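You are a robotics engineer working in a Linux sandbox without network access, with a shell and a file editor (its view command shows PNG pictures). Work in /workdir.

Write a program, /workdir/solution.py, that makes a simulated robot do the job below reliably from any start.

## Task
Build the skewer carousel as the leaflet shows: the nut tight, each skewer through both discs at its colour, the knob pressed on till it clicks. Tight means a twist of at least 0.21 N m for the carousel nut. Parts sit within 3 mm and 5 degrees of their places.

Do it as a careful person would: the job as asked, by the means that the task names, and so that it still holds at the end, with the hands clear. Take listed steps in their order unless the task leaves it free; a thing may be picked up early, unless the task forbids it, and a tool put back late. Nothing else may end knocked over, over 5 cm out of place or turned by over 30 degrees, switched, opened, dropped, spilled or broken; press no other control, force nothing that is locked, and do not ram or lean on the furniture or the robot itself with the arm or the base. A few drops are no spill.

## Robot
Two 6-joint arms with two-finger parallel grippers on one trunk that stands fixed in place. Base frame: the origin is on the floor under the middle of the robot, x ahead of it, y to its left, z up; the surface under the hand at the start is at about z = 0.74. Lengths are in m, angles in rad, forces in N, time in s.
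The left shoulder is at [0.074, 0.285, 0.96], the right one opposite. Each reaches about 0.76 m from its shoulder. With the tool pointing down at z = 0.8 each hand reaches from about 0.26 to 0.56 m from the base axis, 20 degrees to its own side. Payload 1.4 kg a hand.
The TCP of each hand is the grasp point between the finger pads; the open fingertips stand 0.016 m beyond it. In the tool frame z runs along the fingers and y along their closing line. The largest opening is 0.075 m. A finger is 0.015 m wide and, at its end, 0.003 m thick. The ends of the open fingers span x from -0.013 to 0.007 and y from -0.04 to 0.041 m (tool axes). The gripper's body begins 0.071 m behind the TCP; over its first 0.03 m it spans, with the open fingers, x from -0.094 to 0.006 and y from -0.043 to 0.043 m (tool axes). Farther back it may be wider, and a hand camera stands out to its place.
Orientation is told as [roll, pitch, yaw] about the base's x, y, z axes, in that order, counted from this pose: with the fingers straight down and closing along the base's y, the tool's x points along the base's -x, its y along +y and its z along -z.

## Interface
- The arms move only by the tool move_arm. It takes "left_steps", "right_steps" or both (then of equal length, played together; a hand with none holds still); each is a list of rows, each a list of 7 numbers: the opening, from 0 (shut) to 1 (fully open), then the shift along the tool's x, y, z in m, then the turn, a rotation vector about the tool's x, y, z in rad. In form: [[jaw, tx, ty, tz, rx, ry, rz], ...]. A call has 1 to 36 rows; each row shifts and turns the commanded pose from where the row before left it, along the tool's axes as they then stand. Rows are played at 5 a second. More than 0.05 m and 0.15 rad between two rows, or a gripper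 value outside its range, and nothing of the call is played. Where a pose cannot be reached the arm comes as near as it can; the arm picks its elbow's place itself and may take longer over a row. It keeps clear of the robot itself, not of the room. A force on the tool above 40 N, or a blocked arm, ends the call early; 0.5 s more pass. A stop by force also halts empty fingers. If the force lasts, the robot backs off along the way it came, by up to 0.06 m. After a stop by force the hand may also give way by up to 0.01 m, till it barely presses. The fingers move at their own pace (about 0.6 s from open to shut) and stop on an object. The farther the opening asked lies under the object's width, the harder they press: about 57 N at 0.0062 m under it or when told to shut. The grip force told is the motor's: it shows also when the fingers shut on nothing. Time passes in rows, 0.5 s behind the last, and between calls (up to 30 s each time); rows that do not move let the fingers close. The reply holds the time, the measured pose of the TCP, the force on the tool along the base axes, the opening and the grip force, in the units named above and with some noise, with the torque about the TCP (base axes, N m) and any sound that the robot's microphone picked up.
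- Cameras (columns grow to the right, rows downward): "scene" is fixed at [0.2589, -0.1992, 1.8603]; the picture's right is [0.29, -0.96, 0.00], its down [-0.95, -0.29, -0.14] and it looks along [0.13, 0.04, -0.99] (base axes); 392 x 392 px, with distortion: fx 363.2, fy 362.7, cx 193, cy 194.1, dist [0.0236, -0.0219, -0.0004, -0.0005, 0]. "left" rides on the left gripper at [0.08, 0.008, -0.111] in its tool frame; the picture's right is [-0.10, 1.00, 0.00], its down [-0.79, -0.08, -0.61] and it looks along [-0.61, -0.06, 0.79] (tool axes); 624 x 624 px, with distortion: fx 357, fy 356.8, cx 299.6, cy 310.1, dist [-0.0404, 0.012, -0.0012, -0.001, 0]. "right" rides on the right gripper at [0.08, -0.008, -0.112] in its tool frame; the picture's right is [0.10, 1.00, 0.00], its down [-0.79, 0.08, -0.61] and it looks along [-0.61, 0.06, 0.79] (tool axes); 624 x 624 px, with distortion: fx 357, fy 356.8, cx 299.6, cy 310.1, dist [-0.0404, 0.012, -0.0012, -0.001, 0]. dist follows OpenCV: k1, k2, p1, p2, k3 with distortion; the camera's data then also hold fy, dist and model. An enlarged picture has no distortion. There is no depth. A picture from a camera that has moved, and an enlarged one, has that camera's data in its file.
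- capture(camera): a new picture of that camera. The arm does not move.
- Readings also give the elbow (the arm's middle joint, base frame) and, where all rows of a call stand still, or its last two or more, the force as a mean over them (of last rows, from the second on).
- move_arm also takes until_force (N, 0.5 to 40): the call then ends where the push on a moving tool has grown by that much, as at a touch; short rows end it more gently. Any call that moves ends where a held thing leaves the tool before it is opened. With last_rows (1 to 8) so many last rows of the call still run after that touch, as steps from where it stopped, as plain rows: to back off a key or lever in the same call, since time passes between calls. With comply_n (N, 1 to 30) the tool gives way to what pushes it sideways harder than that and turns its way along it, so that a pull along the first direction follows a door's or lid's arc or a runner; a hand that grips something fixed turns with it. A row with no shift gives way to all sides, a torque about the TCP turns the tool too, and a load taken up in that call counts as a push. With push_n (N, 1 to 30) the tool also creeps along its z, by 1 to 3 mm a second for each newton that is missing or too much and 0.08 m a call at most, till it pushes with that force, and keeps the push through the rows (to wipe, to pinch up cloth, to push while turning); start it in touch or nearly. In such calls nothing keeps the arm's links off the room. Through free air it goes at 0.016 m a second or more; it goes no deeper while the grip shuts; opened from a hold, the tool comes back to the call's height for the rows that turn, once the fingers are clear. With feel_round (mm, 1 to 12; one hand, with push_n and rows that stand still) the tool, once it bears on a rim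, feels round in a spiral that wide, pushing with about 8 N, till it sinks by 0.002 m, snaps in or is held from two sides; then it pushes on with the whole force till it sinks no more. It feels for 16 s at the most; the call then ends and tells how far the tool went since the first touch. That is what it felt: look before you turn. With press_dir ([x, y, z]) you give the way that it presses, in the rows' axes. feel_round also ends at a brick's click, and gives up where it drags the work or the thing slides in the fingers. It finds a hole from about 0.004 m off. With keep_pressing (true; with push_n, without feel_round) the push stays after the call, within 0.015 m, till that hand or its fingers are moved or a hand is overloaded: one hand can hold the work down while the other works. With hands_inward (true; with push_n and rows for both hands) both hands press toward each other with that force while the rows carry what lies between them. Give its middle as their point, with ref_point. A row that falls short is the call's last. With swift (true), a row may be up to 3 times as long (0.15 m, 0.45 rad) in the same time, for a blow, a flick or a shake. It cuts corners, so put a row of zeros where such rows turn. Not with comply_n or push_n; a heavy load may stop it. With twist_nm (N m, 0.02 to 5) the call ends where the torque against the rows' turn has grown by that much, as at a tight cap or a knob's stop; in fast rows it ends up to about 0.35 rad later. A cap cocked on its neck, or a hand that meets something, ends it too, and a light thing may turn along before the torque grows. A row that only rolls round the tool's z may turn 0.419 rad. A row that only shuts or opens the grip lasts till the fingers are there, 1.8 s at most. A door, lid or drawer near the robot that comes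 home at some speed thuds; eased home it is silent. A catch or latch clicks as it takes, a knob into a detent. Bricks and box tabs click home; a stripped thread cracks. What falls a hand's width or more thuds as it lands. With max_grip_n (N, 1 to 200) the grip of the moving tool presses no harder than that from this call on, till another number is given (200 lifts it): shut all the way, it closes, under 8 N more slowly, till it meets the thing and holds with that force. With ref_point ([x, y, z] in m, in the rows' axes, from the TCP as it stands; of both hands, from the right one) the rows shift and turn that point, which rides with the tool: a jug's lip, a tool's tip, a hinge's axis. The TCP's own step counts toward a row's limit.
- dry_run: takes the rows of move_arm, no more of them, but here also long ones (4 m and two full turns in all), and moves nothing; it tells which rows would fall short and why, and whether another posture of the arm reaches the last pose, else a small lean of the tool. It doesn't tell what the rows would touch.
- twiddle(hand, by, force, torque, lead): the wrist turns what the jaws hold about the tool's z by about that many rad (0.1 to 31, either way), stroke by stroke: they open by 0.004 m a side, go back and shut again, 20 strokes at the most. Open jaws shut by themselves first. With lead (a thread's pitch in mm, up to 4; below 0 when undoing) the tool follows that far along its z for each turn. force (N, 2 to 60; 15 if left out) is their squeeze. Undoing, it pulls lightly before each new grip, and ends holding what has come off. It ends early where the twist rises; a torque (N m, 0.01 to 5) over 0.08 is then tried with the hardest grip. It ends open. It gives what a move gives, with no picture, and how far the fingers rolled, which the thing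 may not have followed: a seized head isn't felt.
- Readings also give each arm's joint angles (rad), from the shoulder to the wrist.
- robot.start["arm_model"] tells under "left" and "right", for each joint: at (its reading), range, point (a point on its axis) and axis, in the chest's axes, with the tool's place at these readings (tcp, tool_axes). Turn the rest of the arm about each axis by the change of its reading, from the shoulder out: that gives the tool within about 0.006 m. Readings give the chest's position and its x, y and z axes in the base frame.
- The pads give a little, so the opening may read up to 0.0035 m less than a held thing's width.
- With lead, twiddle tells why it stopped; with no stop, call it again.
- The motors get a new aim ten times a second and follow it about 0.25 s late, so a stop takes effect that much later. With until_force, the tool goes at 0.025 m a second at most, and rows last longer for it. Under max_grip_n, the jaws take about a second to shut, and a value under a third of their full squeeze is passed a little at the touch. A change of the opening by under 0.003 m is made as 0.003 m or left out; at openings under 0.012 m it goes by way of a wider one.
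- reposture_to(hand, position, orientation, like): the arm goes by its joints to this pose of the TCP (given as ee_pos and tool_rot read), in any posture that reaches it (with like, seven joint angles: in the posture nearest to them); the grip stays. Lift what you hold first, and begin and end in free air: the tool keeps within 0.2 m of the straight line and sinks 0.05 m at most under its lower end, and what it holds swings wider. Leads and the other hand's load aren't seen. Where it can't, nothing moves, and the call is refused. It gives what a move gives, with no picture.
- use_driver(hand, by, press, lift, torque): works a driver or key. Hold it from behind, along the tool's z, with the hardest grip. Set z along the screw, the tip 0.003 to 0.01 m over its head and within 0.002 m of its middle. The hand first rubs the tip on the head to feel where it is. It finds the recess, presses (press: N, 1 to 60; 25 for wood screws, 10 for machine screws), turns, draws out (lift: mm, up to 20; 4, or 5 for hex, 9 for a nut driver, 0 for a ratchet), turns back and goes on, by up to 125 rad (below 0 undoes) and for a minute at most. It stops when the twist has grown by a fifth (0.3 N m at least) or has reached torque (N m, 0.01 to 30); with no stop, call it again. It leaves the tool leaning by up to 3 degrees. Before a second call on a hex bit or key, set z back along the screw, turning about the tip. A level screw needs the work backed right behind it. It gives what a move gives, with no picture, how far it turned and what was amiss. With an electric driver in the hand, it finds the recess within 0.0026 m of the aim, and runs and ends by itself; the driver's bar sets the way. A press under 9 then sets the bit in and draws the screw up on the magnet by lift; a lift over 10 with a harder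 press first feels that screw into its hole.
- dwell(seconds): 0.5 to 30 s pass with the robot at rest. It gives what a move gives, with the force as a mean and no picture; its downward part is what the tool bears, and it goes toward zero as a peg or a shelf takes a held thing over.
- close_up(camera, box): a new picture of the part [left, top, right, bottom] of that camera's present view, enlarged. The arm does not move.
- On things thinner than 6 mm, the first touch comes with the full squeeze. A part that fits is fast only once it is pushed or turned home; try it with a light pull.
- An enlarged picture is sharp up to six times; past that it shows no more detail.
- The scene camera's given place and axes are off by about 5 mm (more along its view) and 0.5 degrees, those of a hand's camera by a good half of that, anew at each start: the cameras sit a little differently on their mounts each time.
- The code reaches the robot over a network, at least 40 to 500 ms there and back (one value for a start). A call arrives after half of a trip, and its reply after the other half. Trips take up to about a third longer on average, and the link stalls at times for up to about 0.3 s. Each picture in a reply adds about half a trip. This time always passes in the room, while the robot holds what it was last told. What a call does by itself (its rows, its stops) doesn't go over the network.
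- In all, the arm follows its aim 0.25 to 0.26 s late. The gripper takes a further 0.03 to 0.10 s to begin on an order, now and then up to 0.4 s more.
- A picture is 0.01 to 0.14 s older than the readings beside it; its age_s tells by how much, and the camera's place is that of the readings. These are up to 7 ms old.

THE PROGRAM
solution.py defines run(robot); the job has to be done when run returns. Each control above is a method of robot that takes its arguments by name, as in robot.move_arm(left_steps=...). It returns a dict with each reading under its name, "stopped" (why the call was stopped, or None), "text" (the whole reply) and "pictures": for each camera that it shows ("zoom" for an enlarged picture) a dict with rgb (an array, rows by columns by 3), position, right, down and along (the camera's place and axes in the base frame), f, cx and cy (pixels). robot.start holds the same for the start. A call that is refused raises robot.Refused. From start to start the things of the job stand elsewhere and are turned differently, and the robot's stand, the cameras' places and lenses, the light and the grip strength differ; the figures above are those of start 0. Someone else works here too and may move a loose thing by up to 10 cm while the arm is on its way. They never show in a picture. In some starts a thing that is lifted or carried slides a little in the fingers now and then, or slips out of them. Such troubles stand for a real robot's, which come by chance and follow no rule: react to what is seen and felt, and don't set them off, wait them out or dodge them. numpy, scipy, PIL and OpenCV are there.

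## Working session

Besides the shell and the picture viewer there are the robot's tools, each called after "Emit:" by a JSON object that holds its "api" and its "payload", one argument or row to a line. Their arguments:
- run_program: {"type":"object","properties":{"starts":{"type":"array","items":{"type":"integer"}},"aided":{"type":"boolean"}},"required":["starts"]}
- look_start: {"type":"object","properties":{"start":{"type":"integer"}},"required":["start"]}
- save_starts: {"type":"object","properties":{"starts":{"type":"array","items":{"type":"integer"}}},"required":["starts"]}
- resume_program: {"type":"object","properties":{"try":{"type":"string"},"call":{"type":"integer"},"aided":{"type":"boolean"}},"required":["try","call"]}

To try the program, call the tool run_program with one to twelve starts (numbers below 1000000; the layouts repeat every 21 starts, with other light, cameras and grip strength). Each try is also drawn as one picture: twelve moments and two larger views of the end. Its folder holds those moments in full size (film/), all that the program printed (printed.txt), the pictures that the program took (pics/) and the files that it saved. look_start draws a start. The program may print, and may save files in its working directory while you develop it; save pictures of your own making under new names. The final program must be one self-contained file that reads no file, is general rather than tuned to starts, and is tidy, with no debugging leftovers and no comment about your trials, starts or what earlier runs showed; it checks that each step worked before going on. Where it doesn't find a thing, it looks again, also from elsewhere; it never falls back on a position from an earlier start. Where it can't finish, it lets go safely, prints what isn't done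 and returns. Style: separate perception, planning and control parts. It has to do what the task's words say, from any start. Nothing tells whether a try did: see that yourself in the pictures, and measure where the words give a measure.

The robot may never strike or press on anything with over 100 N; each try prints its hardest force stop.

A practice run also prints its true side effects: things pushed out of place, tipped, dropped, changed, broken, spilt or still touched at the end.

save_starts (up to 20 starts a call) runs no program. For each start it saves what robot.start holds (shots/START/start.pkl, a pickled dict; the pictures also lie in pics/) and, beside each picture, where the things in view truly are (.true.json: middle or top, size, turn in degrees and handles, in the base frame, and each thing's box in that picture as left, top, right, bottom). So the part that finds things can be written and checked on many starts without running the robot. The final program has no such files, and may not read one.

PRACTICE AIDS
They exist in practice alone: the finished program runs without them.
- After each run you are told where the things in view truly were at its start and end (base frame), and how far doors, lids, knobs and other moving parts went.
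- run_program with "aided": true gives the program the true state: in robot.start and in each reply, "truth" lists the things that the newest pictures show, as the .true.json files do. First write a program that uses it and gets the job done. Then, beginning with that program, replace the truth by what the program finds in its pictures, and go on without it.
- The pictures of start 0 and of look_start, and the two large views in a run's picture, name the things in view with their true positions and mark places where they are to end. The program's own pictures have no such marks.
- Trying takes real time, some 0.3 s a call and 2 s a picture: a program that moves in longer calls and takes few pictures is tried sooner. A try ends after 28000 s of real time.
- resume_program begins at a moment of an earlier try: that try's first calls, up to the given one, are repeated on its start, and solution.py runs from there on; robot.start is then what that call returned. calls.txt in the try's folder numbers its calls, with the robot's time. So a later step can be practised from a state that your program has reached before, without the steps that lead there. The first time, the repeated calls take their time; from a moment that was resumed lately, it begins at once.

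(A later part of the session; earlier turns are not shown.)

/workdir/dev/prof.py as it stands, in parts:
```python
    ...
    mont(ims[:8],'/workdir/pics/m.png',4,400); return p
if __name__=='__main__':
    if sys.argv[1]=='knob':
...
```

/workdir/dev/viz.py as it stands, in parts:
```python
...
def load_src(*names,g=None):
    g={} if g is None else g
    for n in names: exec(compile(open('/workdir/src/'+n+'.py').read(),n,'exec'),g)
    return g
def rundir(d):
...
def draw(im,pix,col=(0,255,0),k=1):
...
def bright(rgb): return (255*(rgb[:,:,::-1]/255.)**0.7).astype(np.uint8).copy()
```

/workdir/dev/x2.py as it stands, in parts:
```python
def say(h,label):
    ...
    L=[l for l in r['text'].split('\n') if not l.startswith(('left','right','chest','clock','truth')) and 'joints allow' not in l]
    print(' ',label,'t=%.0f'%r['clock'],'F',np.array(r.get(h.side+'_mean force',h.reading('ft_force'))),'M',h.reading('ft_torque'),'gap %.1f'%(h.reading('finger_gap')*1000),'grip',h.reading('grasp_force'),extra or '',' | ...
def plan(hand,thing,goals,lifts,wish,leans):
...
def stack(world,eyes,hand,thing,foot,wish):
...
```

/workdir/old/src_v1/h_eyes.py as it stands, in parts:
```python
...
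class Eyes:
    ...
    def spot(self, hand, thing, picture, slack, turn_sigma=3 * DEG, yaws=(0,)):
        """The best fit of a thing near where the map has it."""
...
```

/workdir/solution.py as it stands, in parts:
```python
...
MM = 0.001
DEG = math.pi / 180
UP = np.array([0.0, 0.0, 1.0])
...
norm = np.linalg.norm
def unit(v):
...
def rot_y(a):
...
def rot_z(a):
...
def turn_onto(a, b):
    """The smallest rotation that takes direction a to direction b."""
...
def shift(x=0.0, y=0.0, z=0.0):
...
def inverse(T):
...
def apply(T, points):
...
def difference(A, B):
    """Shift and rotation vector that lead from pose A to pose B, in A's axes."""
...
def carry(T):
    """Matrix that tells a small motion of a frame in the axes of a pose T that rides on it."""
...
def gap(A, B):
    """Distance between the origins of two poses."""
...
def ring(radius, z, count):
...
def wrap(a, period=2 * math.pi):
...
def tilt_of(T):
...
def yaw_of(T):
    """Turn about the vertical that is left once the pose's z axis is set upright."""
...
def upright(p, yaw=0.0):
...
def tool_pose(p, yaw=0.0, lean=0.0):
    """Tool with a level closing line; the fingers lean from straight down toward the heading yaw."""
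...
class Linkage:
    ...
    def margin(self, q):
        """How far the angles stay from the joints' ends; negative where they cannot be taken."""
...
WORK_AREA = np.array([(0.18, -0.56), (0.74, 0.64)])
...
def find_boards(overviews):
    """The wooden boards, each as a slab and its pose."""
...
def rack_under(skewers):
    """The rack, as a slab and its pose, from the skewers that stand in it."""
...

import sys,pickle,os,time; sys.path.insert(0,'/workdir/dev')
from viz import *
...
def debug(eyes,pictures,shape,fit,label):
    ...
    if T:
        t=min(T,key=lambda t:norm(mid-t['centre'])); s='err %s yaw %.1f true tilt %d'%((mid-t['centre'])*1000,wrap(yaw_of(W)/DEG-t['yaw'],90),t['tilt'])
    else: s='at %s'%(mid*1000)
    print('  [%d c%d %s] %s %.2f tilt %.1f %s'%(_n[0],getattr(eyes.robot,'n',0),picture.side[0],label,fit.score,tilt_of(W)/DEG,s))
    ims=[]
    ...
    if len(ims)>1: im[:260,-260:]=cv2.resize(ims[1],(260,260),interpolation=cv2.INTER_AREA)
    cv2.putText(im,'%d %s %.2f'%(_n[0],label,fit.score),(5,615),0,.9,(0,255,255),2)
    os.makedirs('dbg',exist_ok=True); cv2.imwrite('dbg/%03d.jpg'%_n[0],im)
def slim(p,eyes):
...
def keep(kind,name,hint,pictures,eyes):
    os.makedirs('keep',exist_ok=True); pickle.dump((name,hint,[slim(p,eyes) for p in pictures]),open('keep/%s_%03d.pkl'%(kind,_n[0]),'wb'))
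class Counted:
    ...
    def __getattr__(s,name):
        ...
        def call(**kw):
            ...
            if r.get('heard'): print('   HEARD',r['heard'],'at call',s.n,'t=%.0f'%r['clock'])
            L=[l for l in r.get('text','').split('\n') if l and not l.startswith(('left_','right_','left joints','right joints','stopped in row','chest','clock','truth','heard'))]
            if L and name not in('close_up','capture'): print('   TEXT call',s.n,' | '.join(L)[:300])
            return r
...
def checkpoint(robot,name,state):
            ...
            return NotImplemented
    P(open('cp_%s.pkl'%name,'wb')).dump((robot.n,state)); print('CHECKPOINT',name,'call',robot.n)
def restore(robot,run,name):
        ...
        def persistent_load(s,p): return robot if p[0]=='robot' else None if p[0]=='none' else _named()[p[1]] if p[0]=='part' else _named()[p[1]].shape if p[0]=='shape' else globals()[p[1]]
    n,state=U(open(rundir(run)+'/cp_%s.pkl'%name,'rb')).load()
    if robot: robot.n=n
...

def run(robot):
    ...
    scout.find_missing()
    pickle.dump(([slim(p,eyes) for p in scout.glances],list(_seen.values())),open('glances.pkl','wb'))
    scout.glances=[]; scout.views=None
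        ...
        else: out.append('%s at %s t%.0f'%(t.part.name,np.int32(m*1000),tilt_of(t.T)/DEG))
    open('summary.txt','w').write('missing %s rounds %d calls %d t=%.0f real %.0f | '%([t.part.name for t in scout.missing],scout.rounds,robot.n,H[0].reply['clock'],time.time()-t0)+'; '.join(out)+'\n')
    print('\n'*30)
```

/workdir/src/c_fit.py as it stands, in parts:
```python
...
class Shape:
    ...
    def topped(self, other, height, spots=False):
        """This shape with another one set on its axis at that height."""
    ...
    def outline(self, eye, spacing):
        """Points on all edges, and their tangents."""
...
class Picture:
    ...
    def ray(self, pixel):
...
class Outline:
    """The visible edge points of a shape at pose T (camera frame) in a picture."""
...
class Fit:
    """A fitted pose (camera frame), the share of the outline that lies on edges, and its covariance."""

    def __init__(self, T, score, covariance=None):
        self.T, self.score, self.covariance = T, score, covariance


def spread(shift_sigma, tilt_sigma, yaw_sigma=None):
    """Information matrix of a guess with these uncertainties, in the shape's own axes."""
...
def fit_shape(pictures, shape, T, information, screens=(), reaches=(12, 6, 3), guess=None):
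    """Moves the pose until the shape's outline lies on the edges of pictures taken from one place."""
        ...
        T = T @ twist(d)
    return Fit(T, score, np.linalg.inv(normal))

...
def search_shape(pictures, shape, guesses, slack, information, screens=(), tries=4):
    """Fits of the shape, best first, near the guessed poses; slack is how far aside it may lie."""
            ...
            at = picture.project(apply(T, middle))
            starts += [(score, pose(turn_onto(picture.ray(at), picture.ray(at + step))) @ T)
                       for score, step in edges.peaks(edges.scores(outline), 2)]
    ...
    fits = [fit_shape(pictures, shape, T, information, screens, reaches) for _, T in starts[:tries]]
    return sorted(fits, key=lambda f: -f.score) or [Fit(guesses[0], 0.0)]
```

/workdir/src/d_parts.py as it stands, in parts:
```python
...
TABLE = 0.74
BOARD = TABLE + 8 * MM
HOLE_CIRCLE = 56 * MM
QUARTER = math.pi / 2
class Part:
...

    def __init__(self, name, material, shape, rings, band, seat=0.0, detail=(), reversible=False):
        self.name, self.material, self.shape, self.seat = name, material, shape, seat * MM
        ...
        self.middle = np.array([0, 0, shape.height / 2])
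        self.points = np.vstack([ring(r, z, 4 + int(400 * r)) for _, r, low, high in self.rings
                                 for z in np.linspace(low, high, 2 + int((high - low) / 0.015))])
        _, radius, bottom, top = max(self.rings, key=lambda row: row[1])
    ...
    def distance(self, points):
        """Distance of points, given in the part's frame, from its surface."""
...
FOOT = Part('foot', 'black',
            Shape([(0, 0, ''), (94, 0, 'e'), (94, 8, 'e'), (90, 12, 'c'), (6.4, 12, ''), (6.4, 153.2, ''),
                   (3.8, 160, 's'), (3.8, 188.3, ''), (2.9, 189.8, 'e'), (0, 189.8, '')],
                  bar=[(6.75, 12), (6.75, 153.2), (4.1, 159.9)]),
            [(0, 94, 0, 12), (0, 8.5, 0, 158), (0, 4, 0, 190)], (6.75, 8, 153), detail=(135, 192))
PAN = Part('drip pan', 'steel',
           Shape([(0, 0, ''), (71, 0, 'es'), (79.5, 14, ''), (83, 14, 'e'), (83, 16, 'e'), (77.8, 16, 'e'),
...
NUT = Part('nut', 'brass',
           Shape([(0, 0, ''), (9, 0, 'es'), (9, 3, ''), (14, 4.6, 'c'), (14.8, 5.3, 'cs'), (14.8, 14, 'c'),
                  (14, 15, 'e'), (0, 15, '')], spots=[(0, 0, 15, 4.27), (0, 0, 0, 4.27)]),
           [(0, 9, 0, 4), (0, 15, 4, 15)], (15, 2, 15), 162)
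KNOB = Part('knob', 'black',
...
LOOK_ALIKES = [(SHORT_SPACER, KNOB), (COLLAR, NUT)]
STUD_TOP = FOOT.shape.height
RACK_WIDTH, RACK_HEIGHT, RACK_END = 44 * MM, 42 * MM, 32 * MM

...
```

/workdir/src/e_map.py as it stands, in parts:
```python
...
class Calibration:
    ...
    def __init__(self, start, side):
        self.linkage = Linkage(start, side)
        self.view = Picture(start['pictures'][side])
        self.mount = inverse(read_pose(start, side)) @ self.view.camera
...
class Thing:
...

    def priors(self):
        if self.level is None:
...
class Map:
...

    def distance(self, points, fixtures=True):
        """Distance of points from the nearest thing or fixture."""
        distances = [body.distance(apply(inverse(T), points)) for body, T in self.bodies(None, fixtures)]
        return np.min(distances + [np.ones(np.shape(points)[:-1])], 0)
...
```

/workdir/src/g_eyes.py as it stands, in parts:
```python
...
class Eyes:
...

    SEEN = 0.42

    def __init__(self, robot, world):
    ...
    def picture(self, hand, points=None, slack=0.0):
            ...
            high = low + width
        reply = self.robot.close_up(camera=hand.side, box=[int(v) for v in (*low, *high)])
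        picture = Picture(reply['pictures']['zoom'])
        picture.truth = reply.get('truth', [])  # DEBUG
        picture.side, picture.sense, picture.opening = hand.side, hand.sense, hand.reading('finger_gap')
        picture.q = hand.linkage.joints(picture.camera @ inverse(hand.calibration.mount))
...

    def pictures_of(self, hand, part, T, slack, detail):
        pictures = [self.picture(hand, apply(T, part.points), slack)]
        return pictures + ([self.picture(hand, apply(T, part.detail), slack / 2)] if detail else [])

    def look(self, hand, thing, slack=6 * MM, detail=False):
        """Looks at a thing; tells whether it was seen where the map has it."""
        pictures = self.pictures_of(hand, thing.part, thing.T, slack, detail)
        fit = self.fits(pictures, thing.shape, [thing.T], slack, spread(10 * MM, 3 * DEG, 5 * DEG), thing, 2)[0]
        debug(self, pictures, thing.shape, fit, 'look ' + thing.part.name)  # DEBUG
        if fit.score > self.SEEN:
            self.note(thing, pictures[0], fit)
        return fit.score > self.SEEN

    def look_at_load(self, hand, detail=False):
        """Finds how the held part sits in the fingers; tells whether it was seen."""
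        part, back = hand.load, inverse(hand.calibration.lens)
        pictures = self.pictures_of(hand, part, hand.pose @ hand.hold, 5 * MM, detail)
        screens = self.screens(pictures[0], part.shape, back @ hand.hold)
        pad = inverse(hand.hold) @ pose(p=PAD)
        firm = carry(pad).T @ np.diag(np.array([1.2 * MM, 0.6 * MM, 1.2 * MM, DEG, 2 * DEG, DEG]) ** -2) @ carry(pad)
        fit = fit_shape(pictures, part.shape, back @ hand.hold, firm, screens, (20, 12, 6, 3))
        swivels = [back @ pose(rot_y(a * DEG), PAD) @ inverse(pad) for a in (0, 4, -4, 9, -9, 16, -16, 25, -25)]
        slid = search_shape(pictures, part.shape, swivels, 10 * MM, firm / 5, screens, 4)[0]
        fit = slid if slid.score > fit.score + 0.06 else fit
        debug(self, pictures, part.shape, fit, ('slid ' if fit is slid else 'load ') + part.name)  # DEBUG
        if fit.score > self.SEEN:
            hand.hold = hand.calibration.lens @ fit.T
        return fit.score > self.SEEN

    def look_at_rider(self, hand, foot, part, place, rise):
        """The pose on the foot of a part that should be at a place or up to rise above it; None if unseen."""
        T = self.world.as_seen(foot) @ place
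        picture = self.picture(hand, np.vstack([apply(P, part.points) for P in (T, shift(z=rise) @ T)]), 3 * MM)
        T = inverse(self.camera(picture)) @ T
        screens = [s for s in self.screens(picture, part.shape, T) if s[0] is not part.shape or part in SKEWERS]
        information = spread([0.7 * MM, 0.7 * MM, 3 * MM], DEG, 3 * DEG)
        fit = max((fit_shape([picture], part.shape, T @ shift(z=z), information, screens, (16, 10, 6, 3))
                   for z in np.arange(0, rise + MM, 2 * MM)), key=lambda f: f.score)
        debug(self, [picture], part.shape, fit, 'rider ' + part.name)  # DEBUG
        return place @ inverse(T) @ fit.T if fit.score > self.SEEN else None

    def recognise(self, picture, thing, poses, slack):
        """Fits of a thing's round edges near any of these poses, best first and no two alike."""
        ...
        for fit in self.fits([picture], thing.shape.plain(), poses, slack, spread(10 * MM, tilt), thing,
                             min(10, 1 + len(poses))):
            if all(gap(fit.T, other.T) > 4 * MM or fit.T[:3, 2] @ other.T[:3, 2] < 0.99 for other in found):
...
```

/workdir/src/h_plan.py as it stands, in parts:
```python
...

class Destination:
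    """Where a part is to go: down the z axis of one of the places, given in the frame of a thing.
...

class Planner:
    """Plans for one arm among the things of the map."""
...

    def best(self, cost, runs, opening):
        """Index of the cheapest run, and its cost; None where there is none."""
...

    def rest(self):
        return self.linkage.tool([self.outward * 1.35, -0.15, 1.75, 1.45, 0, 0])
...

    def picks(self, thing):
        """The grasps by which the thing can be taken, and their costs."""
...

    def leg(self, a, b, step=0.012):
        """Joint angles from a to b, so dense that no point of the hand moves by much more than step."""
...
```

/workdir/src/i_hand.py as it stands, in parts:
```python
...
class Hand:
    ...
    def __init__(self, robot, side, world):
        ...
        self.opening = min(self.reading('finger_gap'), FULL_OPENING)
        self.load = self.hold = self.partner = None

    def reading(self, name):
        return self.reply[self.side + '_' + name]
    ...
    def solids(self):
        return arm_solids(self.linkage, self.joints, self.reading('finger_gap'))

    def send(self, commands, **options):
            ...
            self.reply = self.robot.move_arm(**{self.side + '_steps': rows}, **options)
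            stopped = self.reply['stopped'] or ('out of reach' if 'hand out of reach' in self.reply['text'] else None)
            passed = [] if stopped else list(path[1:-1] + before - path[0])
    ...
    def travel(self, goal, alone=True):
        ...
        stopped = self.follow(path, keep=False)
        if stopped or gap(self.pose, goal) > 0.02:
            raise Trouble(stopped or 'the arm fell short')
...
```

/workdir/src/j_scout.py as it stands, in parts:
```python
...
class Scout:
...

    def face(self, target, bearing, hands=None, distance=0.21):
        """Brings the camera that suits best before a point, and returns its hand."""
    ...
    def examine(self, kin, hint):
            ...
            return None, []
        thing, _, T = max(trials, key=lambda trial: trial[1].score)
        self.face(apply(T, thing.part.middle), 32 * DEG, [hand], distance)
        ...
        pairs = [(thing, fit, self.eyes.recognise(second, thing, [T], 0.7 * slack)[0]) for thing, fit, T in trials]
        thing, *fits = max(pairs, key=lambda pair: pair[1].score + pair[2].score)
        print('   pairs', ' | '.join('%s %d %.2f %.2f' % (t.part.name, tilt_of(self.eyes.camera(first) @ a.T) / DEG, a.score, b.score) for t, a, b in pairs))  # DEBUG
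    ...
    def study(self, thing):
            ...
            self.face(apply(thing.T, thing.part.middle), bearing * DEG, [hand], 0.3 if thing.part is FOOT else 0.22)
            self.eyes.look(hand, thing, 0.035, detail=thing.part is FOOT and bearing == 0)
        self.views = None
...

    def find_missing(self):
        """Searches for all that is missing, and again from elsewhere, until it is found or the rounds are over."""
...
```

```bash
cd /workdir; cp -r src old/src_before_job; python3 - <<'E'
def sub(path,old,new,count=1):
    s=open(path).read(); assert old in s,(path,old); open(path,'w').write(s.replace(old,new,count))
def between(path,a,b,new):
    s=open(path).read(); i=s.index(a); j=s.index(b,i) if b else len(s); open(path,'w').write(s[:i]+new+s[j:])
# ---- fit
sub('src/c_fit.py','''    """A fitted pose (camera frame), the share of the outline that lies on edges, and its covariance."""

    def __init__(self, T, score, covariance=None):
        self.T, self.score, self.covariance = T, score, covariance
''','''    """A fitted pose (camera frame), the share of the outline that lies on edges, and its covariance.
    The merit also counts how long that outline is."""

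    def __init__(self, T, score, covariance=None, length=0.0):
        self.T, self.score, self.covariance = T, score, covariance
        self.merit = score * length ** 0.4
''')
sub('src/c_fit.py',"    return Fit(T, score, np.linalg.inv(normal))","    return Fit(T, score, np.linalg.inv(normal), weight.sum())")
sub('src/c_fit.py',"            starts += [(score, pose(turn_onto(picture.ray(at), picture.ray(at + step))) @ T)","            length = outline.weight.sum() ** 0.4\n            starts += [(score * length, pose(turn_onto(picture.ray(at), picture.ray(at + step))) @ T)")
sub('src/c_fit.py',"key=lambda f: -f.score) or","key=lambda f: -f.merit) or")
# ---- parts
sub('src/d_parts.py','''        self.points = np.vstack([ring(r, z, 4 + int(400 * r)) for _, r, low, high in self.rings
                                 for z in np.linspace(low, high, 2 + int((high - low) / 0.015))])''','''        self.points = np.vstack([ring(r, z, 4 + int(400 * r)) for inner, outer, low, high in self.rings
                                 for r in np.arange(outer, inner + 0.1 * outer, -0.025)
                                 for z in np.linspace(low, high, 2 + int((high - low) / 0.015))])''')
sub('src/d_parts.py',"(14, 4.6, 'c'), (14.8, 5.3, 'cs'), (14.8, 14, 'c'),\n                  (14, 15, 'e'), (0, 15, '')], spots=[(0, 0, 15, 4.27), (0, 0, 0, 4.27)])","(14.1, 4.4, 'c'), (14.9, 5.2, 'cs'), (14.9, 13.8, 'c'),\n                  (14.1, 15, 'e'), (0, 15, '')], spots=[(0, 0, 15, 4.33), (0, 0, 0, 4.33)])")
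sub('src/d_parts.py',"STUD_TOP = FOOT.shape.height\n","KIT = [PAN, SILVER_DISC, BLACK_DISC, *4 * SKEWERS, LONG_SPACER, SHORT_SPACER, KNOB, COLLAR, NUT]\nSTUD_TOP, BAR_TOP, THREAD_TOP, PITCH = FOOT.shape.height, 154 * MM, 169 * MM, 1.25 * MM\nUPPER_HOLES, LOWER_HOLES = BLACK_DISC.seat + 4.4 * MM, SILVER_DISC.seat + 4 * MM\n")
# ---- map
sub('src/e_map.py','''    def priors(self):''','''    def set_riders(self, riders):
        """Once the square bar is covered, the black disc's holes show how the whole is turned."""
        self.riders, self.shape = riders, self.part.shown
        for part, T in riders:
            if part not in SKEWERS:
                self.shape = self.shape.topped(part.shape, T[2, 3], part is BLACK_DISC is not riders[-1][0])

    def priors(self):''')
sub('src/e_map.py','''    def distance(self, points, fixtures=True):
        """Distance of points from the nearest thing or fixture."""
        distances = [body.distance(apply(inverse(T), points)) for body, T in self.bodies(None, fixtures)]''','''    def distance(self, points, fixtures=True, skip=None):
        """Distance of points from the nearest thing or fixture."""
        distances = [body.distance(apply(inverse(T), points)) for body, T in self.bodies(skip, fixtures)]''')
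# ---- eyes
between('src/g_eyes.py','    def pictures_of(','    def recognise(','''    def pictures_of(self, hand, part, T, slack, detail):
        pictures = [self.picture(hand, apply(T, part.points), slack)]
        return pictures + ([self.picture(hand, apply(T, detail), slack / 2)] if len(detail) else [])

    def look(self, hand, thing, slack=6 * MM, detail=()):
        """Looks at a thing, and closer at the points of detail; tells whether it is where the map has it."""
        pictures = self.pictures_of(hand, thing.part, thing.T, slack, detail)
        fit = self.fits(pictures, thing.shape, [thing.T], slack, spread(10 * MM, 3 * DEG, 5 * DEG), thing, 2)[0]
        debug(self, pictures, thing.shape, fit, 'look ' + thing.part.name)  # DEBUG
        if fit.score > self.CONFIRMED:
            self.note(thing, pictures[0], fit)
        return fit.score > self.CONFIRMED

    def look_at_load(self, hand):
        """Finds how the held part sits in the fingers; tells whether it was seen."""
        part, back = hand.load, inverse(hand.calibration.lens)
        pictures = self.pictures_of(hand, part, hand.pose @ hand.hold, 5 * MM, part.detail)
        screens = self.screens(pictures[0], part.shape, back @ hand.hold)
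        pad = inverse(hand.hold) @ pose(p=PAD)
        firm = carry(pad).T @ np.diag(np.array([1.2 * MM, 0.6 * MM, 1.2 * MM, DEG, 2 * DEG, DEG]) ** -2) @ carry(pad)
        fit = fit_shape(pictures, part.shape, back @ hand.hold, firm, screens, (20, 12, 6, 3))
        swivels = [back @ pose(rot_y(a * DEG), PAD) @ inverse(pad) for a in (0, 4, -4, 9, -9, 16, -16, 25, -25)]
        slid = search_shape(pictures, part.shape, swivels, 10 * MM, firm / 5, screens, 4)[0]
        fit = slid if slid.score > fit.score + 0.06 else fit
        debug(self, pictures, part.shape, fit, ('slid ' if fit is slid else 'load ') + part.name, difference(hand.hold, hand.calibration.lens @ fit.T))  # DEBUG
        if fit.score > self.CONFIRMED:
            hand.hold = hand.calibration.lens @ fit.T
        return fit.score > self.CONFIRMED

    def look_at_rider(self, hand, foot, part, place, rise):
        """The pose on the foot of a part that should be at a place or up to rise above it; None if unseen."""
        T, shape = self.world.as_seen(foot) @ place, part.shown
        points = part.points[part.points[:, 2] > shape.height - 0.065]
        picture = self.picture(hand, np.vstack([apply(P, points) for P in (T, shift(z=rise) @ T)]), 3 * MM)
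        T = inverse(self.camera(picture)) @ T
        screens = [s for s in self.screens(picture, shape, T @ shift(z=rise / 2)) if s[0] is not part.shape]
        information = spread([0.7 * MM, 0.7 * MM, 3 * MM], DEG, 3 * DEG)
        fit = max((fit_shape([picture], shape, T @ shift(z=z), information, screens, (16, 10, 6, 3))
                   for z in np.arange(0, rise + MM, 2.5 * MM)), key=lambda f: f.merit)
        debug(self, [picture], shape, fit, 'rider ' + part.name, difference(T, fit.T))  # DEBUG
        return place @ inverse(T) @ fit.T if fit.score > self.CONFIRMED else None

''')
sub('src/g_eyes.py',"    SEEN = 0.42\n","    SEEN, CONFIRMED = 0.42, 0.35\n")
sub('src/g_eyes.py',"min(10, 1 + len(poses))","min(24, 1 + len(poses))")
# ---- plan
between('src/h_plan.py','class Destination:','class Planner:','''def cheapest(bounds, exact, batch=40):
    """Index and cost of the cheapest choice, or None; exact(indices) is asked only where the bounds leave hope."""
    order = np.argsort(bounds)[:np.isfinite(bounds).sum()]
    choice, least = None, np.inf
    for first in range(0, len(order), batch):
        indices = order[first:first + batch]
        if bounds[indices[0]] > least - 0.5:
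            break
        costs = exact(indices)
        if costs.min() < least:
            choice, least = indices[costs.argmin()], costs.min()
    return choice, least


class Gate:
    """A height at which a part may be stopped on its way down, and the step in which to feel for the way."""

    OFFSETS = np.array([(0, 0), (0, 0), (1, 0), (-1, 0), (0, 1), (0, -1), (1, 1), (-1, 1), (-1, -1), (1, -1),
                        (2, 0), (-2, 0)])

    def __init__(self, height, force, aside=0.0, yaw=0.0):
        self.height, self.force, self.aside, self.yaw = height, force, aside, yaw

    def corrections(self, hold):
        """Errors that the hold may have, the likeliest first. A long part swings about the pads."""
        if self.yaw:
            return [pose(rot_z(k * self.yaw)) for k in (0, 1, -1, 2, -2, 3, -3, 0)]
        closing, pad = hold[1, :3], apply(inverse(hold), PAD)
        offsets = self.aside * self.OFFSETS @ [np.cross(closing, UP), closing]
        if norm(pad) < 0.07:
            return [pose(p=offset) for offset in offsets]
        return [pose(turn_onto(-pad, offset - pad), pad) @ pose(p=-pad) for offset in offsets]


class Destination:
    """Where a part is to go: down the z axis of a place on the foot.

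    deep: how low the hand has to bring it at the least. lean: how the fingers had best lean there.
    approached: whether the part has been brought over it since it was last looked for there.
    """

    def __init__(self, part, foot, place=np.eye(4)):
        self.part, self.foot, self.place, self.approached = part, foot, place, False
        if part in SKEWERS:
            self.gates = [Gate(UPPER_HOLES, 6, aside=2 * MM), Gate(LOWER_HOLES, 6, aside=3 * MM)]
            self.deep, self.lean = part.seat + 6 * MM, 30 * DEG
        elif part.square:
            self.gates = [Gate(STUD_TOP, 6, aside=2.5 * MM), Gate(BAR_TOP, 12, yaw=3 * DEG)]
            self.deep = max(part.seat, 0.141 - part.shape.height)
            self.lean = (50 if part.seat < LOWER_HOLES else 38) * DEG
        else:
            self.gates = [Gate(STUD_TOP, 6, aside=1.2 * MM)]
            self.deep, self.lean = max(part.seat, THREAD_TOP), 25 * DEG
        self.entry = self.gates[0].height
        self.hover = self.entry + 22 * MM
        self.detail = apply(place, ring(0.02, self.entry, 4)) if part in SKEWERS else FOOT.detail

    def runs(self, tools):
        """The tool poses that put the part in, for each grasp and each turn of the part."""
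        goals = self.foot.T @ self.place @ self.part.turns
        run = raised(goals @ tools[:, None], (self.deep, self.entry + 4 * MM, self.hover))
        return np.concatenate([run, run[..., :1, :, :] @ RETREAT], -3)

    def costs(self, runs):
        tool = runs[..., 0, :, :]
        return np.abs(np.arctan2(-tool[..., 2, 0], -tool[..., 2, 2]) - self.lean) / (12 * DEG)


def skewer_place(hole, lower_yaw):
    """The line through one of the eight upper holes and its mate in a lower disc that is turned a little."""
    upper = rot_z(hole * QUARTER / 2) @ [HOLE_CIRCLE, 0, UPPER_HOLES]
    lower = rot_z(hole * QUARTER / 2 + lower_yaw) @ [HOLE_CIRCLE, 0, LOWER_HOLES]
    return pose(turn_onto(UP, upper - lower), upper) @ shift(z=-UPPER_HOLES)


def handy_spot(world, foot, bases):
    """Where to slide the foot so that both arms can work on it; None if it is as well where it stands."""
    here = foot.T[:3, 3]
    steps = np.array([(x, y, 0) for x in np.arange(-0.26, 0.08, 0.01) for y in np.arange(-0.16, 0.16, 0.01)])
    corners = np.vstack([apply(T, body.corners) for body, T in world.fixtures] + [here - [0.05, 0, 0]])
    steps = steps[here[0] + steps[:, 0] >= max(0.35, corners[:, 0].min() + 0.05)]

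    def cost(spots):
        far = norm(spots[..., None, :2] - bases[:, :2], axis=-1)
        return np.maximum(far - 0.45, 0).sum(-1) + 0.1 * norm(spots - here, axis=-1)

    def passable(indices):
        ways = np.linspace(0, 1, 9)[:, None] * steps[indices, None]
        room = world.distance(here + ways[:, :, None] + ring(FOOT.shape.radius, 4 * MM, 36), skip=foot).min(-1)
        return np.where(room.min(1) >= np.minimum(room[:, 0] - MM, 8 * MM), 100 * cost(here + steps[indices]), np.inf)

    choice, least = cheapest(100 * cost(here + steps), passable)
    return upright(here + steps[choice], yaw_of(foot.T)) if least < 100 * (cost(here) - 0.025) else None


def free_spots(world, part):
    """Upright poses on the boards at which the part has room."""
    spots = np.array([(x, y, BOARD) for x, y in itertools.product(*(np.arange(*span, 0.03) for span in WORK_AREA.T))])
    borne = world.distance(spots[:, None] + ring(part.shape.radius + 0.01, -4 * MM, 8)).max(1) < 0
    clear = world.distance(spots + 0.01 * UP, fixtures=False) > part.shape.radius + 0.03
    return [upright(spot) for spot in spots[borne & clear]]


''')
between('src/h_plan.py','    def best(','    def rest(','''    def costs(self, runs, opening):
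        cost = self.strain(runs)
        live = np.isfinite(cost)
        cost[live] += self.crowding(runs[live], opening)
        return cost

    def best(self, cost, runs, opening):
        """Index of the cheapest run, and its cost; None where there is none."""
        cost = cost + self.strain(runs)
        return cheapest(cost, lambda k: cost[k] + self.crowding(runs[k], opening))

''')
between('src/h_plan.py','    def picks(','    def leg(','''    def placings(self, destination, tools, exact=True):
        """Costs of putting a part in its place, for each grasp and each turn of the part."""
        runs = destination.runs(tools)
        return destination.costs(runs) + (self.costs(runs, jaw_room(destination.part)) if exact else self.strain(runs))

    def pick(self, thing, destination=None):
        """The best grasp by which a thing can be taken and then put in its place, and its cost."""
        tools, cost = grasps(thing.part)
        runs = backed(thing.T @ tools, (0, 0.012, 0.025, HOVER))
        cost = cost + self.strain(runs) + 8 * runs[:, 0, 2, 1] ** 2
        tools, runs, cost = (array[np.isfinite(cost)] for array in (tools, runs, cost))

        def onward(indices, exact):
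            return 0.0 if destination is None else self.placings(destination, tools[indices], exact).min(1)

        def total(indices):
            costs = cost[indices] + self.crowding(runs[indices], jaw_room(thing.part))
            live = np.isfinite(costs)
            costs[live] += onward(indices[live], True)
            return costs

        choice, least = cheapest(cost + onward(slice(None), False), total, 16)
        return (None if choice is None else tools[choice]), least

    def release_height(self, destination, tool):
        """How low a part can be brought; tool is the pose that would have it at height zero."""
        heights = np.r_[np.arange(destination.deep, destination.part.seat, -2 * MM), destination.part.seat]
        poses = raised(tool, heights)
        free = np.isfinite(self.costs(np.stack([poses, poses @ RETREAT], 1), jaw_room(destination.part)))
        return heights[max(0, np.argmin(np.r_[free, False]) - 1)]

    def setting_down(self, part, hold, origin):
        """A tool pose that has the held part back where it came from, or else upright on a free spot."""
        spots = np.array([origin] + free_spots(self.world, part))
        tools = (spots[:, None] @ part.turns).reshape(-1, 4, 4) @ inverse(hold)
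        cost = np.repeat(np.r_[0, np.full(len(spots) - 1, 5.0)], len(part.turns))
        choice, _ = self.best(cost, backed(tools, (0, 0.02, HOVER)), jaw_room(part))
        return None if choice is None else tools[choice]

    def hauling(self, foot, goal, opening):
        """A grasp on the foot's shaft by which it can be slid to the goal, and its cost."""
        grid = list(itertools.product(np.arange(0.09, 0.175, 0.01), range(4), np.arange(25, 61, 5) * DEG))
        tools = np.array([tool_pose(z * UP, k * QUARTER, lean) @ pose(p=-PAD * [1, 0, 0.3]) for z, k, lean in grid])
        runs = np.stack([tools, tools @ RETREAT], 1)
        choice, cost = self.best(np.array(grid)[:, 0] / 0.02 + self.strain(goal @ runs), foot.T @ runs, opening)
        return (None if choice is None else tools[choice]), cost

    def sweep(self, nut):
        """The grasp from which a nut at this pose can be turned far clockwise; how far, and the cost."""
        tools, shallow = grasps(NUT)
        tools = tools[shallow == 0]
        runs = np.concatenate([raised(nut @ tools, (0, THREAD_TOP - NUT.seat)), (nut @ tools @ RETREAT)[:, None]], 1)
        lean = np.arctan2(-tools[:, 2, 0], -tools[:, 2, 2])
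        cost = (self.costs(runs, jaw_room(NUT)) + np.abs(lean - 20 * DEG) / (15 * DEG)).reshape(-1, 36)
        steps = np.arange(17)
        means = np.cumsum([np.roll(cost, k, 1).ravel() for k in steps], 0) / (steps[:, None] + 1)
        totals = (means + 100 / np.maximum(steps[:, None], 1))[4:]
        count, choice = np.unravel_index(totals.argmin(), totals.shape)
        return tools[choice], (count + 4) * 10 * DEG, totals.min()

    def meeting(self, giver, part, hold, destination):
        """How to take a part over from the other arm, given its planner: that arm's pose and this one's grasp."""
        opening, back = jaw_room(part), np.array([shift(z=-d) for d in (0, 0.02, HOVER)])
        tools, cost = grasps(part)
        solids = hand_blocks(opening) + hand_blocks(2 * part.band[0]) + WRIST_AND_CAMERA
        for batch in np.array_split(np.arange(len(tools)), 20):
            X, need = hand_points(hold @ tools[batch], opening)
            room = np.min([(solid.distance(X) - need).min(1) for solid in solids], 0)
            cost[batch] += np.where(room > 0, 2 * np.maximum(0, 1 - room / (8 * MM)), np.inf)
        live = np.flatnonzero(np.isfinite(cost))
        cost[live] += self.placings(destination, tools[live], exact=False).min(1)
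        order = np.argsort(cost)[:min(np.isfinite(cost).sum(), 120)]
        tools = tools[order]
        cost = cost[order] + self.placings(destination, tools).min(1)
        offers = np.array([tool_pose(p, -giver.outward * yaw * DEG, lean * DEG) @ pose(rot_z(roll * DEG))
                           for p in itertools.product((0.3, 0.38), (-0.05, 0.05), (1.02, 1.09))
                           for yaw in range(0, 101, 20) for lean in range(30, 121, 15) for roll in range(-90, 91, 30)])
        effort = giver.strain(offers[:, None] @ back)
        offers, effort = offers[np.isfinite(effort)], effort[np.isfinite(effort)]
        runs = ((offers @ hold)[:, None] @ tools).reshape(-1, 1, 4, 4) @ back
        bounds = (effort[:, None] + cost).ravel() + self.strain(runs)

        def total(k):
            offer = offers[k[0] // len(tools)]
            arm = arm_solids(giver.linkage, giver.linkage.joints(offer), opening)
            return (bounds[k] + self.beside(arm).crowding(runs[k], opening)
                    + giver.crowding((offer @ back)[None], opening))

        choice, _ = cheapest(np.where(bounds < bounds.min(initial=np.inf) + 4, bounds, np.inf), total, 1)
        return (None, None) if choice is None else (offers[choice // len(tools)], tools[choice % len(tools)])

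''')
# ---- hand
sub('src/i_hand.py','''        return arm_solids(self.linkage, self.joints, self.reading('finger_gap'))
''','''        load = [] if self.load is None else [(self.load, self.pose @ self.hold)]
        return arm_solids(self.linkage, self.joints, self.reading('finger_gap')) + load

    def grips(self, part):
        return -3.5 * MM < self.reading('finger_gap') - 2 * part.band[0] < 1.5 * MM
''')
sub('src/i_hand.py',"        self.load = self.hold = self.partner = None\n","        self.load = self.hold = self.partner = None\n        self.heard = ''\n")
sub('src/i_hand.py',"            stopped = self.reply['stopped'] or","            self.heard += str(self.reply.get('heard') or '')\n            stopped = self.reply['stopped'] or")
sub('src/i_hand.py','''    def rest(self):''','''    def sink(self, goal, force, step=4 * MM):
        """Slides to the goal or until something holds out against that force; tells how far it stays short."""
        for _ in range(4):
            before = self.pose
            stopped = self.slide(goal, step, until_force=force)
            trace(self, 'sink', goal)  # DEBUG
            if stopped and 'as was asked' not in stopped:
                raise Trouble(stopped)
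            short = (apply(goal, PAD) - apply(self.pose, PAD)) @ unit(apply(goal, PAD) - apply(before, PAD))
            if short < 1.5 * MM or gap(before, self.pose) < 1 * MM:
                break
        return short

    def rest(self):''')
sub('src/i_hand.py',"        if stopped or gap(self.pose, goal) > 0.02:","        trace(self, 'travel', goal)  # DEBUG\n        if stopped or gap(self.pose, goal) > 0.02:")
s=open('src/i_hand.py').read()+'''
    def let_go(self, opening):
        self.relax()
        self.set_jaws(opening)
        self.load = None
'''
open('src/i_hand.py','w').write(s)
# ---- scout
between('src/j_scout.py','    def __init__(','    def face(','''    def __init__(self, world, eyes, hands, foot):
        self.world, self.eyes, self.hands, self.foot = world, eyes, hands, foot
        self.missing, self.glances, self.views, self.tried, self.rounds = [], [], None, [], 0

    def take_stock(self):
        lacking = list(KIT)
        for part in ([thing.part for thing in self.world.things] + [part for part, _ in self.foot.riders]
                     + [hand.load for hand in self.hands]):
            if part in lacking:
                lacking.remove(part)
        self.missing = [self.foot] * (self.foot not in self.world.things) + [Thing(part) for part in lacking]

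''')
sub('src/j_scout.py',"detail=thing.part is FOOT and bearing == 0)","thing.part.detail if bearing == 0 else ())")
sub('src/j_scout.py',"thing, _, T = max(trials, key=lambda trial: trial[1].score)","thing, _, T = max(trials, key=lambda trial: trial[1].merit)")
sub('src/j_scout.py',"key=lambda pair: pair[1].score + pair[2].score)","key=lambda pair: pair[1].merit * pair[2].merit)")
between('src/j_scout.py','    def find_missing(',None,'''    def find(self, wanted):
        """Searches for all that is missing, and again from elsewhere while one of the wanted parts is."""
        self.take_stock()
        try:
            for _ in range(self.ROUNDS):
                if not any(thing.part in wanted for thing in self.missing):
                    break
                for k, thing in enumerate(list(self.missing)):
                    self.world.floor = BOARD + 5 * MM + max([t.shape.height for t in self.missing] + [0.04])
                    if k == 0:
                        self.look_around()
                    if thing in self.missing:
                        self.search(thing)
                        if thing.part.flat and thing not in self.missing:
                            self.study(thing)
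        finally:
            self.world.floor = TABLE
        if not self.world.fixtures:
            racked = [thing for thing in self.world.things if thing.part in SKEWERS and tilt_of(thing.T) < 0.2]
            self.world.fixtures = find_boards(self.overviews()) + ([rack_under(racked)] if len(racked) > 1 else [])

    def need(self, part):
        """The things of this kind that stand about; searches if the map has none."""
        if not any(thing.part is part for thing in self.world.things):
            self.find([part])
        things = [thing for thing in self.world.things if thing.part is part]
        if not things:
            raise Trouble(f'no {part.name} is to be seen')
        return things
''')
E
cat > src/k_handling.py <<'E'


# ======================================================================================
# Control: taking parts, passing them on and putting them in
# ======================================================================================

class Handling:
    """Moves parts with both hands, looking and feeling at each step."""

    def __init__(self, world, eyes, hands):
        self.world, self.eyes, self.hands = world, eyes, hands
        self.origin = None

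    @property
    def holder(self):
        return next((hand for hand in self.hands if hand.load is not None), None)

    def sight(self, hand, thing, slack=6 * MM, detail=()):
        """The thing's pose as this hand sees it now. One that is not there leaves the map."""
        if not self.eyes.look(hand, thing, slack, detail):
            self.world.remove(thing)
            raise Trouble(f'the {thing.part.name} is not where it was')
        return self.world.as_seen(thing)

    def grip(self, hand, thing, grasp, in_air=False):
        """Closes a hand on a thing, and returns how the thing then sits in it."""
        def short_of(T, distance):
            return T @ grasp @ shift(z=-distance) if in_air else backed(T @ grasp, [distance])[0]

        hand.opening = jaw_room(thing.part)
        hand.travel(short_of(thing.T, HOVER), alone=not in_air)
        hand.glide(short_of(self.sight(hand, thing, 15 * MM), 25 * MM))
        seen = self.sight(hand, thing)
        hand.settle(short_of(seen, 20 * MM), within=MM)
        blocked = hand.sink(seen @ grasp, 8) > 3 * MM
        if not blocked:
            hand.settle(seen @ grasp, within=MM, tries=2)
            hold = inverse(hand.pose) @ seen
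            hand.set_jaws(0)
            trace(hand, 'shut', seen @ grasp)  # DEBUG
        self.world.remove(thing)
        if blocked or not hand.grips(thing.part):
            raise Trouble(f'the fingers missed the {thing.part.name}')
        middle = apply(hold, apply(grasp, PAD)[2] * UP)
        return pose(turn_onto(hold[:3, 2], hold[:3, 2] * [1, 0, 1]), middle * [1, 0, 1]) @ pose(p=-middle) @ hold

    def lift(self, hand, least=0.0):
        """Raises the held part straight up until it is clear of what it stands in or on."""
        heights = np.arange(0, 0.21, 0.005)
        near = self.world.distance((hand.pose @ hand.hold)[:3, 3] + heights[:, None] * UP) < 12 * MM
        hand.glide(shift(z=max(least, heights[near].max(initial=0) + 5 * MM)) @ hand.pose, step=0.008)

    def pick_up(self, things, destination):
        """Takes one of the things, if possible with a hand and grasp that can also put it in."""
        for goal in (destination, None):
            options = []
            for thing, hand in itertools.product(things, self.hands):
                if not options or min(option[1] for option in options) > 1.5:
                    options.append((*hand.planner.pick(thing, goal), hand, thing))
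            grasp, cost, hand, thing = min(options, key=lambda option: option[1])
            if grasp is not None:
                break
        else:
            self.world.remove(things[0])
            raise Trouble(f'no hand can take the {destination.part.name}')
        print('pick', thing.part.name, hand.side, 'direct' if goal else 'HANDOVER', 'cost %.1f lean %.0f' % (cost, math.atan2(-grasp[2, 0], -grasp[2, 2]) / DEG), 'at', thing.T[:3, 3] / MM, 'tilt %.0f' % (tilt_of(thing.T) / DEG))  # DEBUG
        hand.hold = self.grip(hand, thing, grasp)
        hand.load, self.origin = thing.part, hand.pose @ hand.hold
        self.lift(hand, 0.03)
        self.eyes.look_at_load(hand)
        return hand

    def aim(self, hand, destination):
        """Chooses how to turn the held part for its place; tells whether the hand can put it there."""
        for planner in (hand.planner, hand.planner.lenient()):
            costs = planner.placings(destination, inverse(hand.hold)[None])[0]
            if np.isfinite(costs.min()):
                hand.hold = hand.hold @ inverse(hand.load.turns[costs.argmin()])
                return True
        return False

    def hand_over(self, giver, destination):
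        """Passes the held part to the other hand, in a grasp that suits its place."""
        taker, part = giver.partner, giver.load
        offer, grasp = taker.planner.meeting(giver.planner, part, giver.hold, destination)
        if offer is None:
            self.put_down(giver)
            raise Trouble(f'the {part.name} needs another grasp')
        giver.travel(offer)
        self.eyes.look_at_load(giver)
        thing = Thing(part, giver.pose @ giver.hold)
        self.world.things.append(thing)
        giver.load = None
        try:
            hold = self.grip(taker, thing, grasp, in_air=True)
        finally:
            giver.load = part
            if thing in self.world.things:
                self.world.remove(thing)
        giver.let_go(jaw_room(part))
        taker.load, taker.hold = part, hold
        giver.glide(giver.pose @ shift(z=-HOVER))
        giver.rest()
        self.eyes.look_at_load(taker)
        return taker

    def put_down(self, hand):
        """Sets the held part back where it came from, or on a free spot."""
        part = hand.load
        tool = hand.planner.lenient().setting_down(part, hand.hold, self.origin)
        if tool is None:
            raise Trouble(f'there is no place for the {part.name}')
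        hand.travel(shift(z=HOVER) @ tool)
        hand.settle(shift(z=HOVER - 10 * MM) @ tool, hand.hold[:3, 3])
        hand.sink(tool, 6)
        self.world.things.append(Thing(part, hand.pose @ hand.hold))
        hand.let_go(jaw_room(part))
        hand.glide(backed(hand.pose, [HOVER])[0])

    def pass_gate(self, hand, place, gate, floor, look):
        """Lowers the held part through a narrow point; where it is stopped, tries beside or turned."""
        def tool(height):
            return place @ shift(z=height) @ inverse(hand.hold)

        hold = hand.hold
        for correction in gate.corrections(hold):
            hand.hold = hold @ correction
            above = tool(gate.height + 5 * MM)
            hand.sink(above, 10, 5 * MM)
            hand.settle(above, hand.hold[:3, 3])
            trace(hand, 'gate', above)  # DEBUG
            hand.sink(tool(max(gate.height - 10 * MM, floor)), gate.force, 2 * MM)
            if difference(place, hand.pose @ hand.hold)[2] < gate.height - 3 * MM:
                return
            print('BLOCKED at %.1f' % (difference(place, hand.pose @ hand.hold)[2] / MM))  # DEBUG
            hand.glide(above)
            hand.hold = hold
            if look and self.eyes.look_at_load(hand):
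                hold = hand.hold
        raise Trouble(f'the {hand.load.name} does not go in')

    def put_in(self, hand, destination):
        """Brings the held part over its place and down as far as the hand can; it is still held then."""
        part, foot = destination.part, destination.foot
        hand.travel(foot.T @ destination.place @ shift(z=destination.hover) @ inverse(hand.hold))
        place = self.sight(hand, foot, 12 * MM, destination.detail) @ destination.place
        destination.approached = True
        if not self.eyes.look_at_load(hand):
            raise Trouble(f'the {part.name} is not seen in the fingers')
        if np.isinf(hand.planner.lenient().placings(destination, inverse(hand.hold)[None])[0, 0]):
            raise Trouble(f'the {part.name} has slid in the fingers')
        try:
            for gate in destination.gates:
                self.pass_gate(hand, place, gate, part.seat, look=gate is destination.gates[0])
            height = hand.planner.release_height(destination, place @ inverse(hand.hold))
            hand.sink(place @ shift(z=height) @ inverse(hand.hold), 8, 5 * MM if part.square else 3 * MM)
            print('release at %.1f planned %.1f seat %.1f' % (difference(place, hand.pose @ hand.hold)[2] / MM, height / MM, part.seat / MM))  # DEBUG
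        finally:
            self.world.loosen(foot, None, 2 * MM, DEG)

    def press(self, hand):
        """Pushes the held part straight down, harder and harder, until it clicks."""
        aim, before = hand.pose, hand.reading('ft_force')[2]
        hand.heard = ''
        for _ in range(20):
            stopped = hand.slide(shift(z=hand.pose[2, 3] - aim[2, 3] - 2.5 * MM) @ aim, step=1.3 * MM)
            trace(hand, 'press', aim)  # DEBUG
            if 'click' in hand.heard:
                return
            if stopped or hand.reading('ft_force')[2] - before > 36:
                break
        raise Trouble(f'the {hand.load.name} does not click')

    def leave(self, hand, opening):
        """Opens the fingers and draws them back."""
        hand.let_go(opening)
        hand.glide(hand.pose @ RETREAT)

    def haul(self, foot, goal):
        """Slides the foot over the table by its shaft."""
        opening = 0.05 if foot.riders else 0.04
        grasp, _, hand = min(((*hand.planner.hauling(foot, goal, opening), hand) for hand in self.hands),
                             key=lambda option: option[1])
        if grasp is None:
            return
        print('haul', hand.side, foot.T[:2, 3] / MM, goal[:2, 3] / MM)  # DEBUG
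        hand.opening = opening
        hand.travel(foot.T @ grasp @ RETREAT)
        seen = self.sight(hand, foot, 12 * MM)
        hand.settle(seen @ grasp @ shift(z=-0.035), within=2 * MM)
        hand.glide(seen @ grasp)
        hand.settle(seen @ grasp, within=1.5 * MM, tries=2)
        hand.set_jaws(0)
        hold = inverse(hand.pose) @ seen
        try:
            if hand.reading('finger_gap') < 6 * MM:
                raise Trouble('the fingers missed the shaft')
            for share in (0.3, 0.6, 1.0):
                hand.glide(shift(*share * (goal - seen)[:2, 3]) @ seen @ inverse(hold), step=0.006)
                trace(hand, 'haul', shift(*share * (goal - seen)[:2, 3]) @ seen @ inverse(hold))  # DEBUG
        finally:
            T = hand.pose @ hold
            self.world.loosen(foot, upright([*T[:2, 3], TABLE], yaw_of(T)), 5 * MM, 3 * DEG)
        self.leave(hand, opening)
        self.sight(hand, foot, 12 * MM, FOOT.detail)

    def come_free(self):
        """Takes both hands off whatever they touch; a part that is still held stays in the fingers."""
        for hand in sorted(self.hands, key=lambda hand: hand.load is not None):
            hand.relax()
            if hand.load is not None and hand.grips(hand.load):
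                self.lift(hand)
                continue
            if hand.load is not None or hand.opening == 0:
                hand.let_go(min(hand.reading('finger_gap') + 14 * MM, FULL_OPENING))
            if gap(hand.pose, hand.planner.rest()) > 0.03:
                ways = np.array([hand.pose @ RETREAT, backed(hand.pose, [0.04])[0], hand.pose])
                q = hand.linkage.joints(ways)
                ways, q = ways[hand.linkage.margin(q) > -0.02], q[hand.linkage.margin(q) > -0.02]
                room = hand.planner.beside(hand.partner.solids()).room(q, hand.opening)
                hand.slide(ways[np.minimum(room, 0.01).argmax()])


class Screwing:
    """Runs the nut down its thread, stroke by stroke, and tightens it."""

    SEATED, TIGHT = 0.15, 0.3
    MOST_TURNS = 9

    def __init__(self, hand, axis, grasp, span, height):
        self.hand, self.axis, self.grasp, self.span, self.height = hand, axis, grasp, span, height
        self.idle = []

    def tool(self, angle, drop=0.0):
        return self.axis @ upright((self.height - drop) * UP, -angle) @ self.grasp

    def angle(self):
        """How far the hand has turned from the beginning of its stroke."""
        return self.span / 2 + wrap(yaw_of(self.tool(0) @ inverse(self.hand.pose)) - self.span / 2)

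    def twist(self):
        """The torque about the shaft, less what the readings show while the nut runs free."""
        hand = self.hand
        lever = hand.pose[:3, 3] - self.axis[:3, 3]
        torque = hand.reading('ft_torque')[2] + np.cross(lever, hand.reading('ft_force'))[2]
        return torque - (np.median(self.idle) if self.idle else 0.0)

    def turn(self, by, pace, **options):
        """Turns the held nut on; tells whether the twist ended that."""
        start = self.angle()
        angles = np.linspace(start, min(start + by, self.span), 2 + int(by / pace))[1:]
        poses = np.array([self.tool(a, (a - start) * PITCH / math.tau) for a in angles])
        stopped = self.hand.follow(self.hand.linkage.joints(poses), **options)
        if stopped and 'torque' not in stopped:
            raise Trouble(stopped)
        self.height = max(NUT.seat, self.height - (self.angle() - start) * PITCH / math.tau)
        trace(self.hand, 'turn %.0f h %.1f twist %.2f' % (self.angle() / DEG, self.height / MM, self.twist()), self.tool(self.angle()))  # DEBUG
        return bool(stopped)

    def take_hold(self):
        hand = self.hand
        hand.settle(self.tool(0, 0.5 * MM), within=1.2 * MM, tries=2)
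        hand.set_jaws(0)
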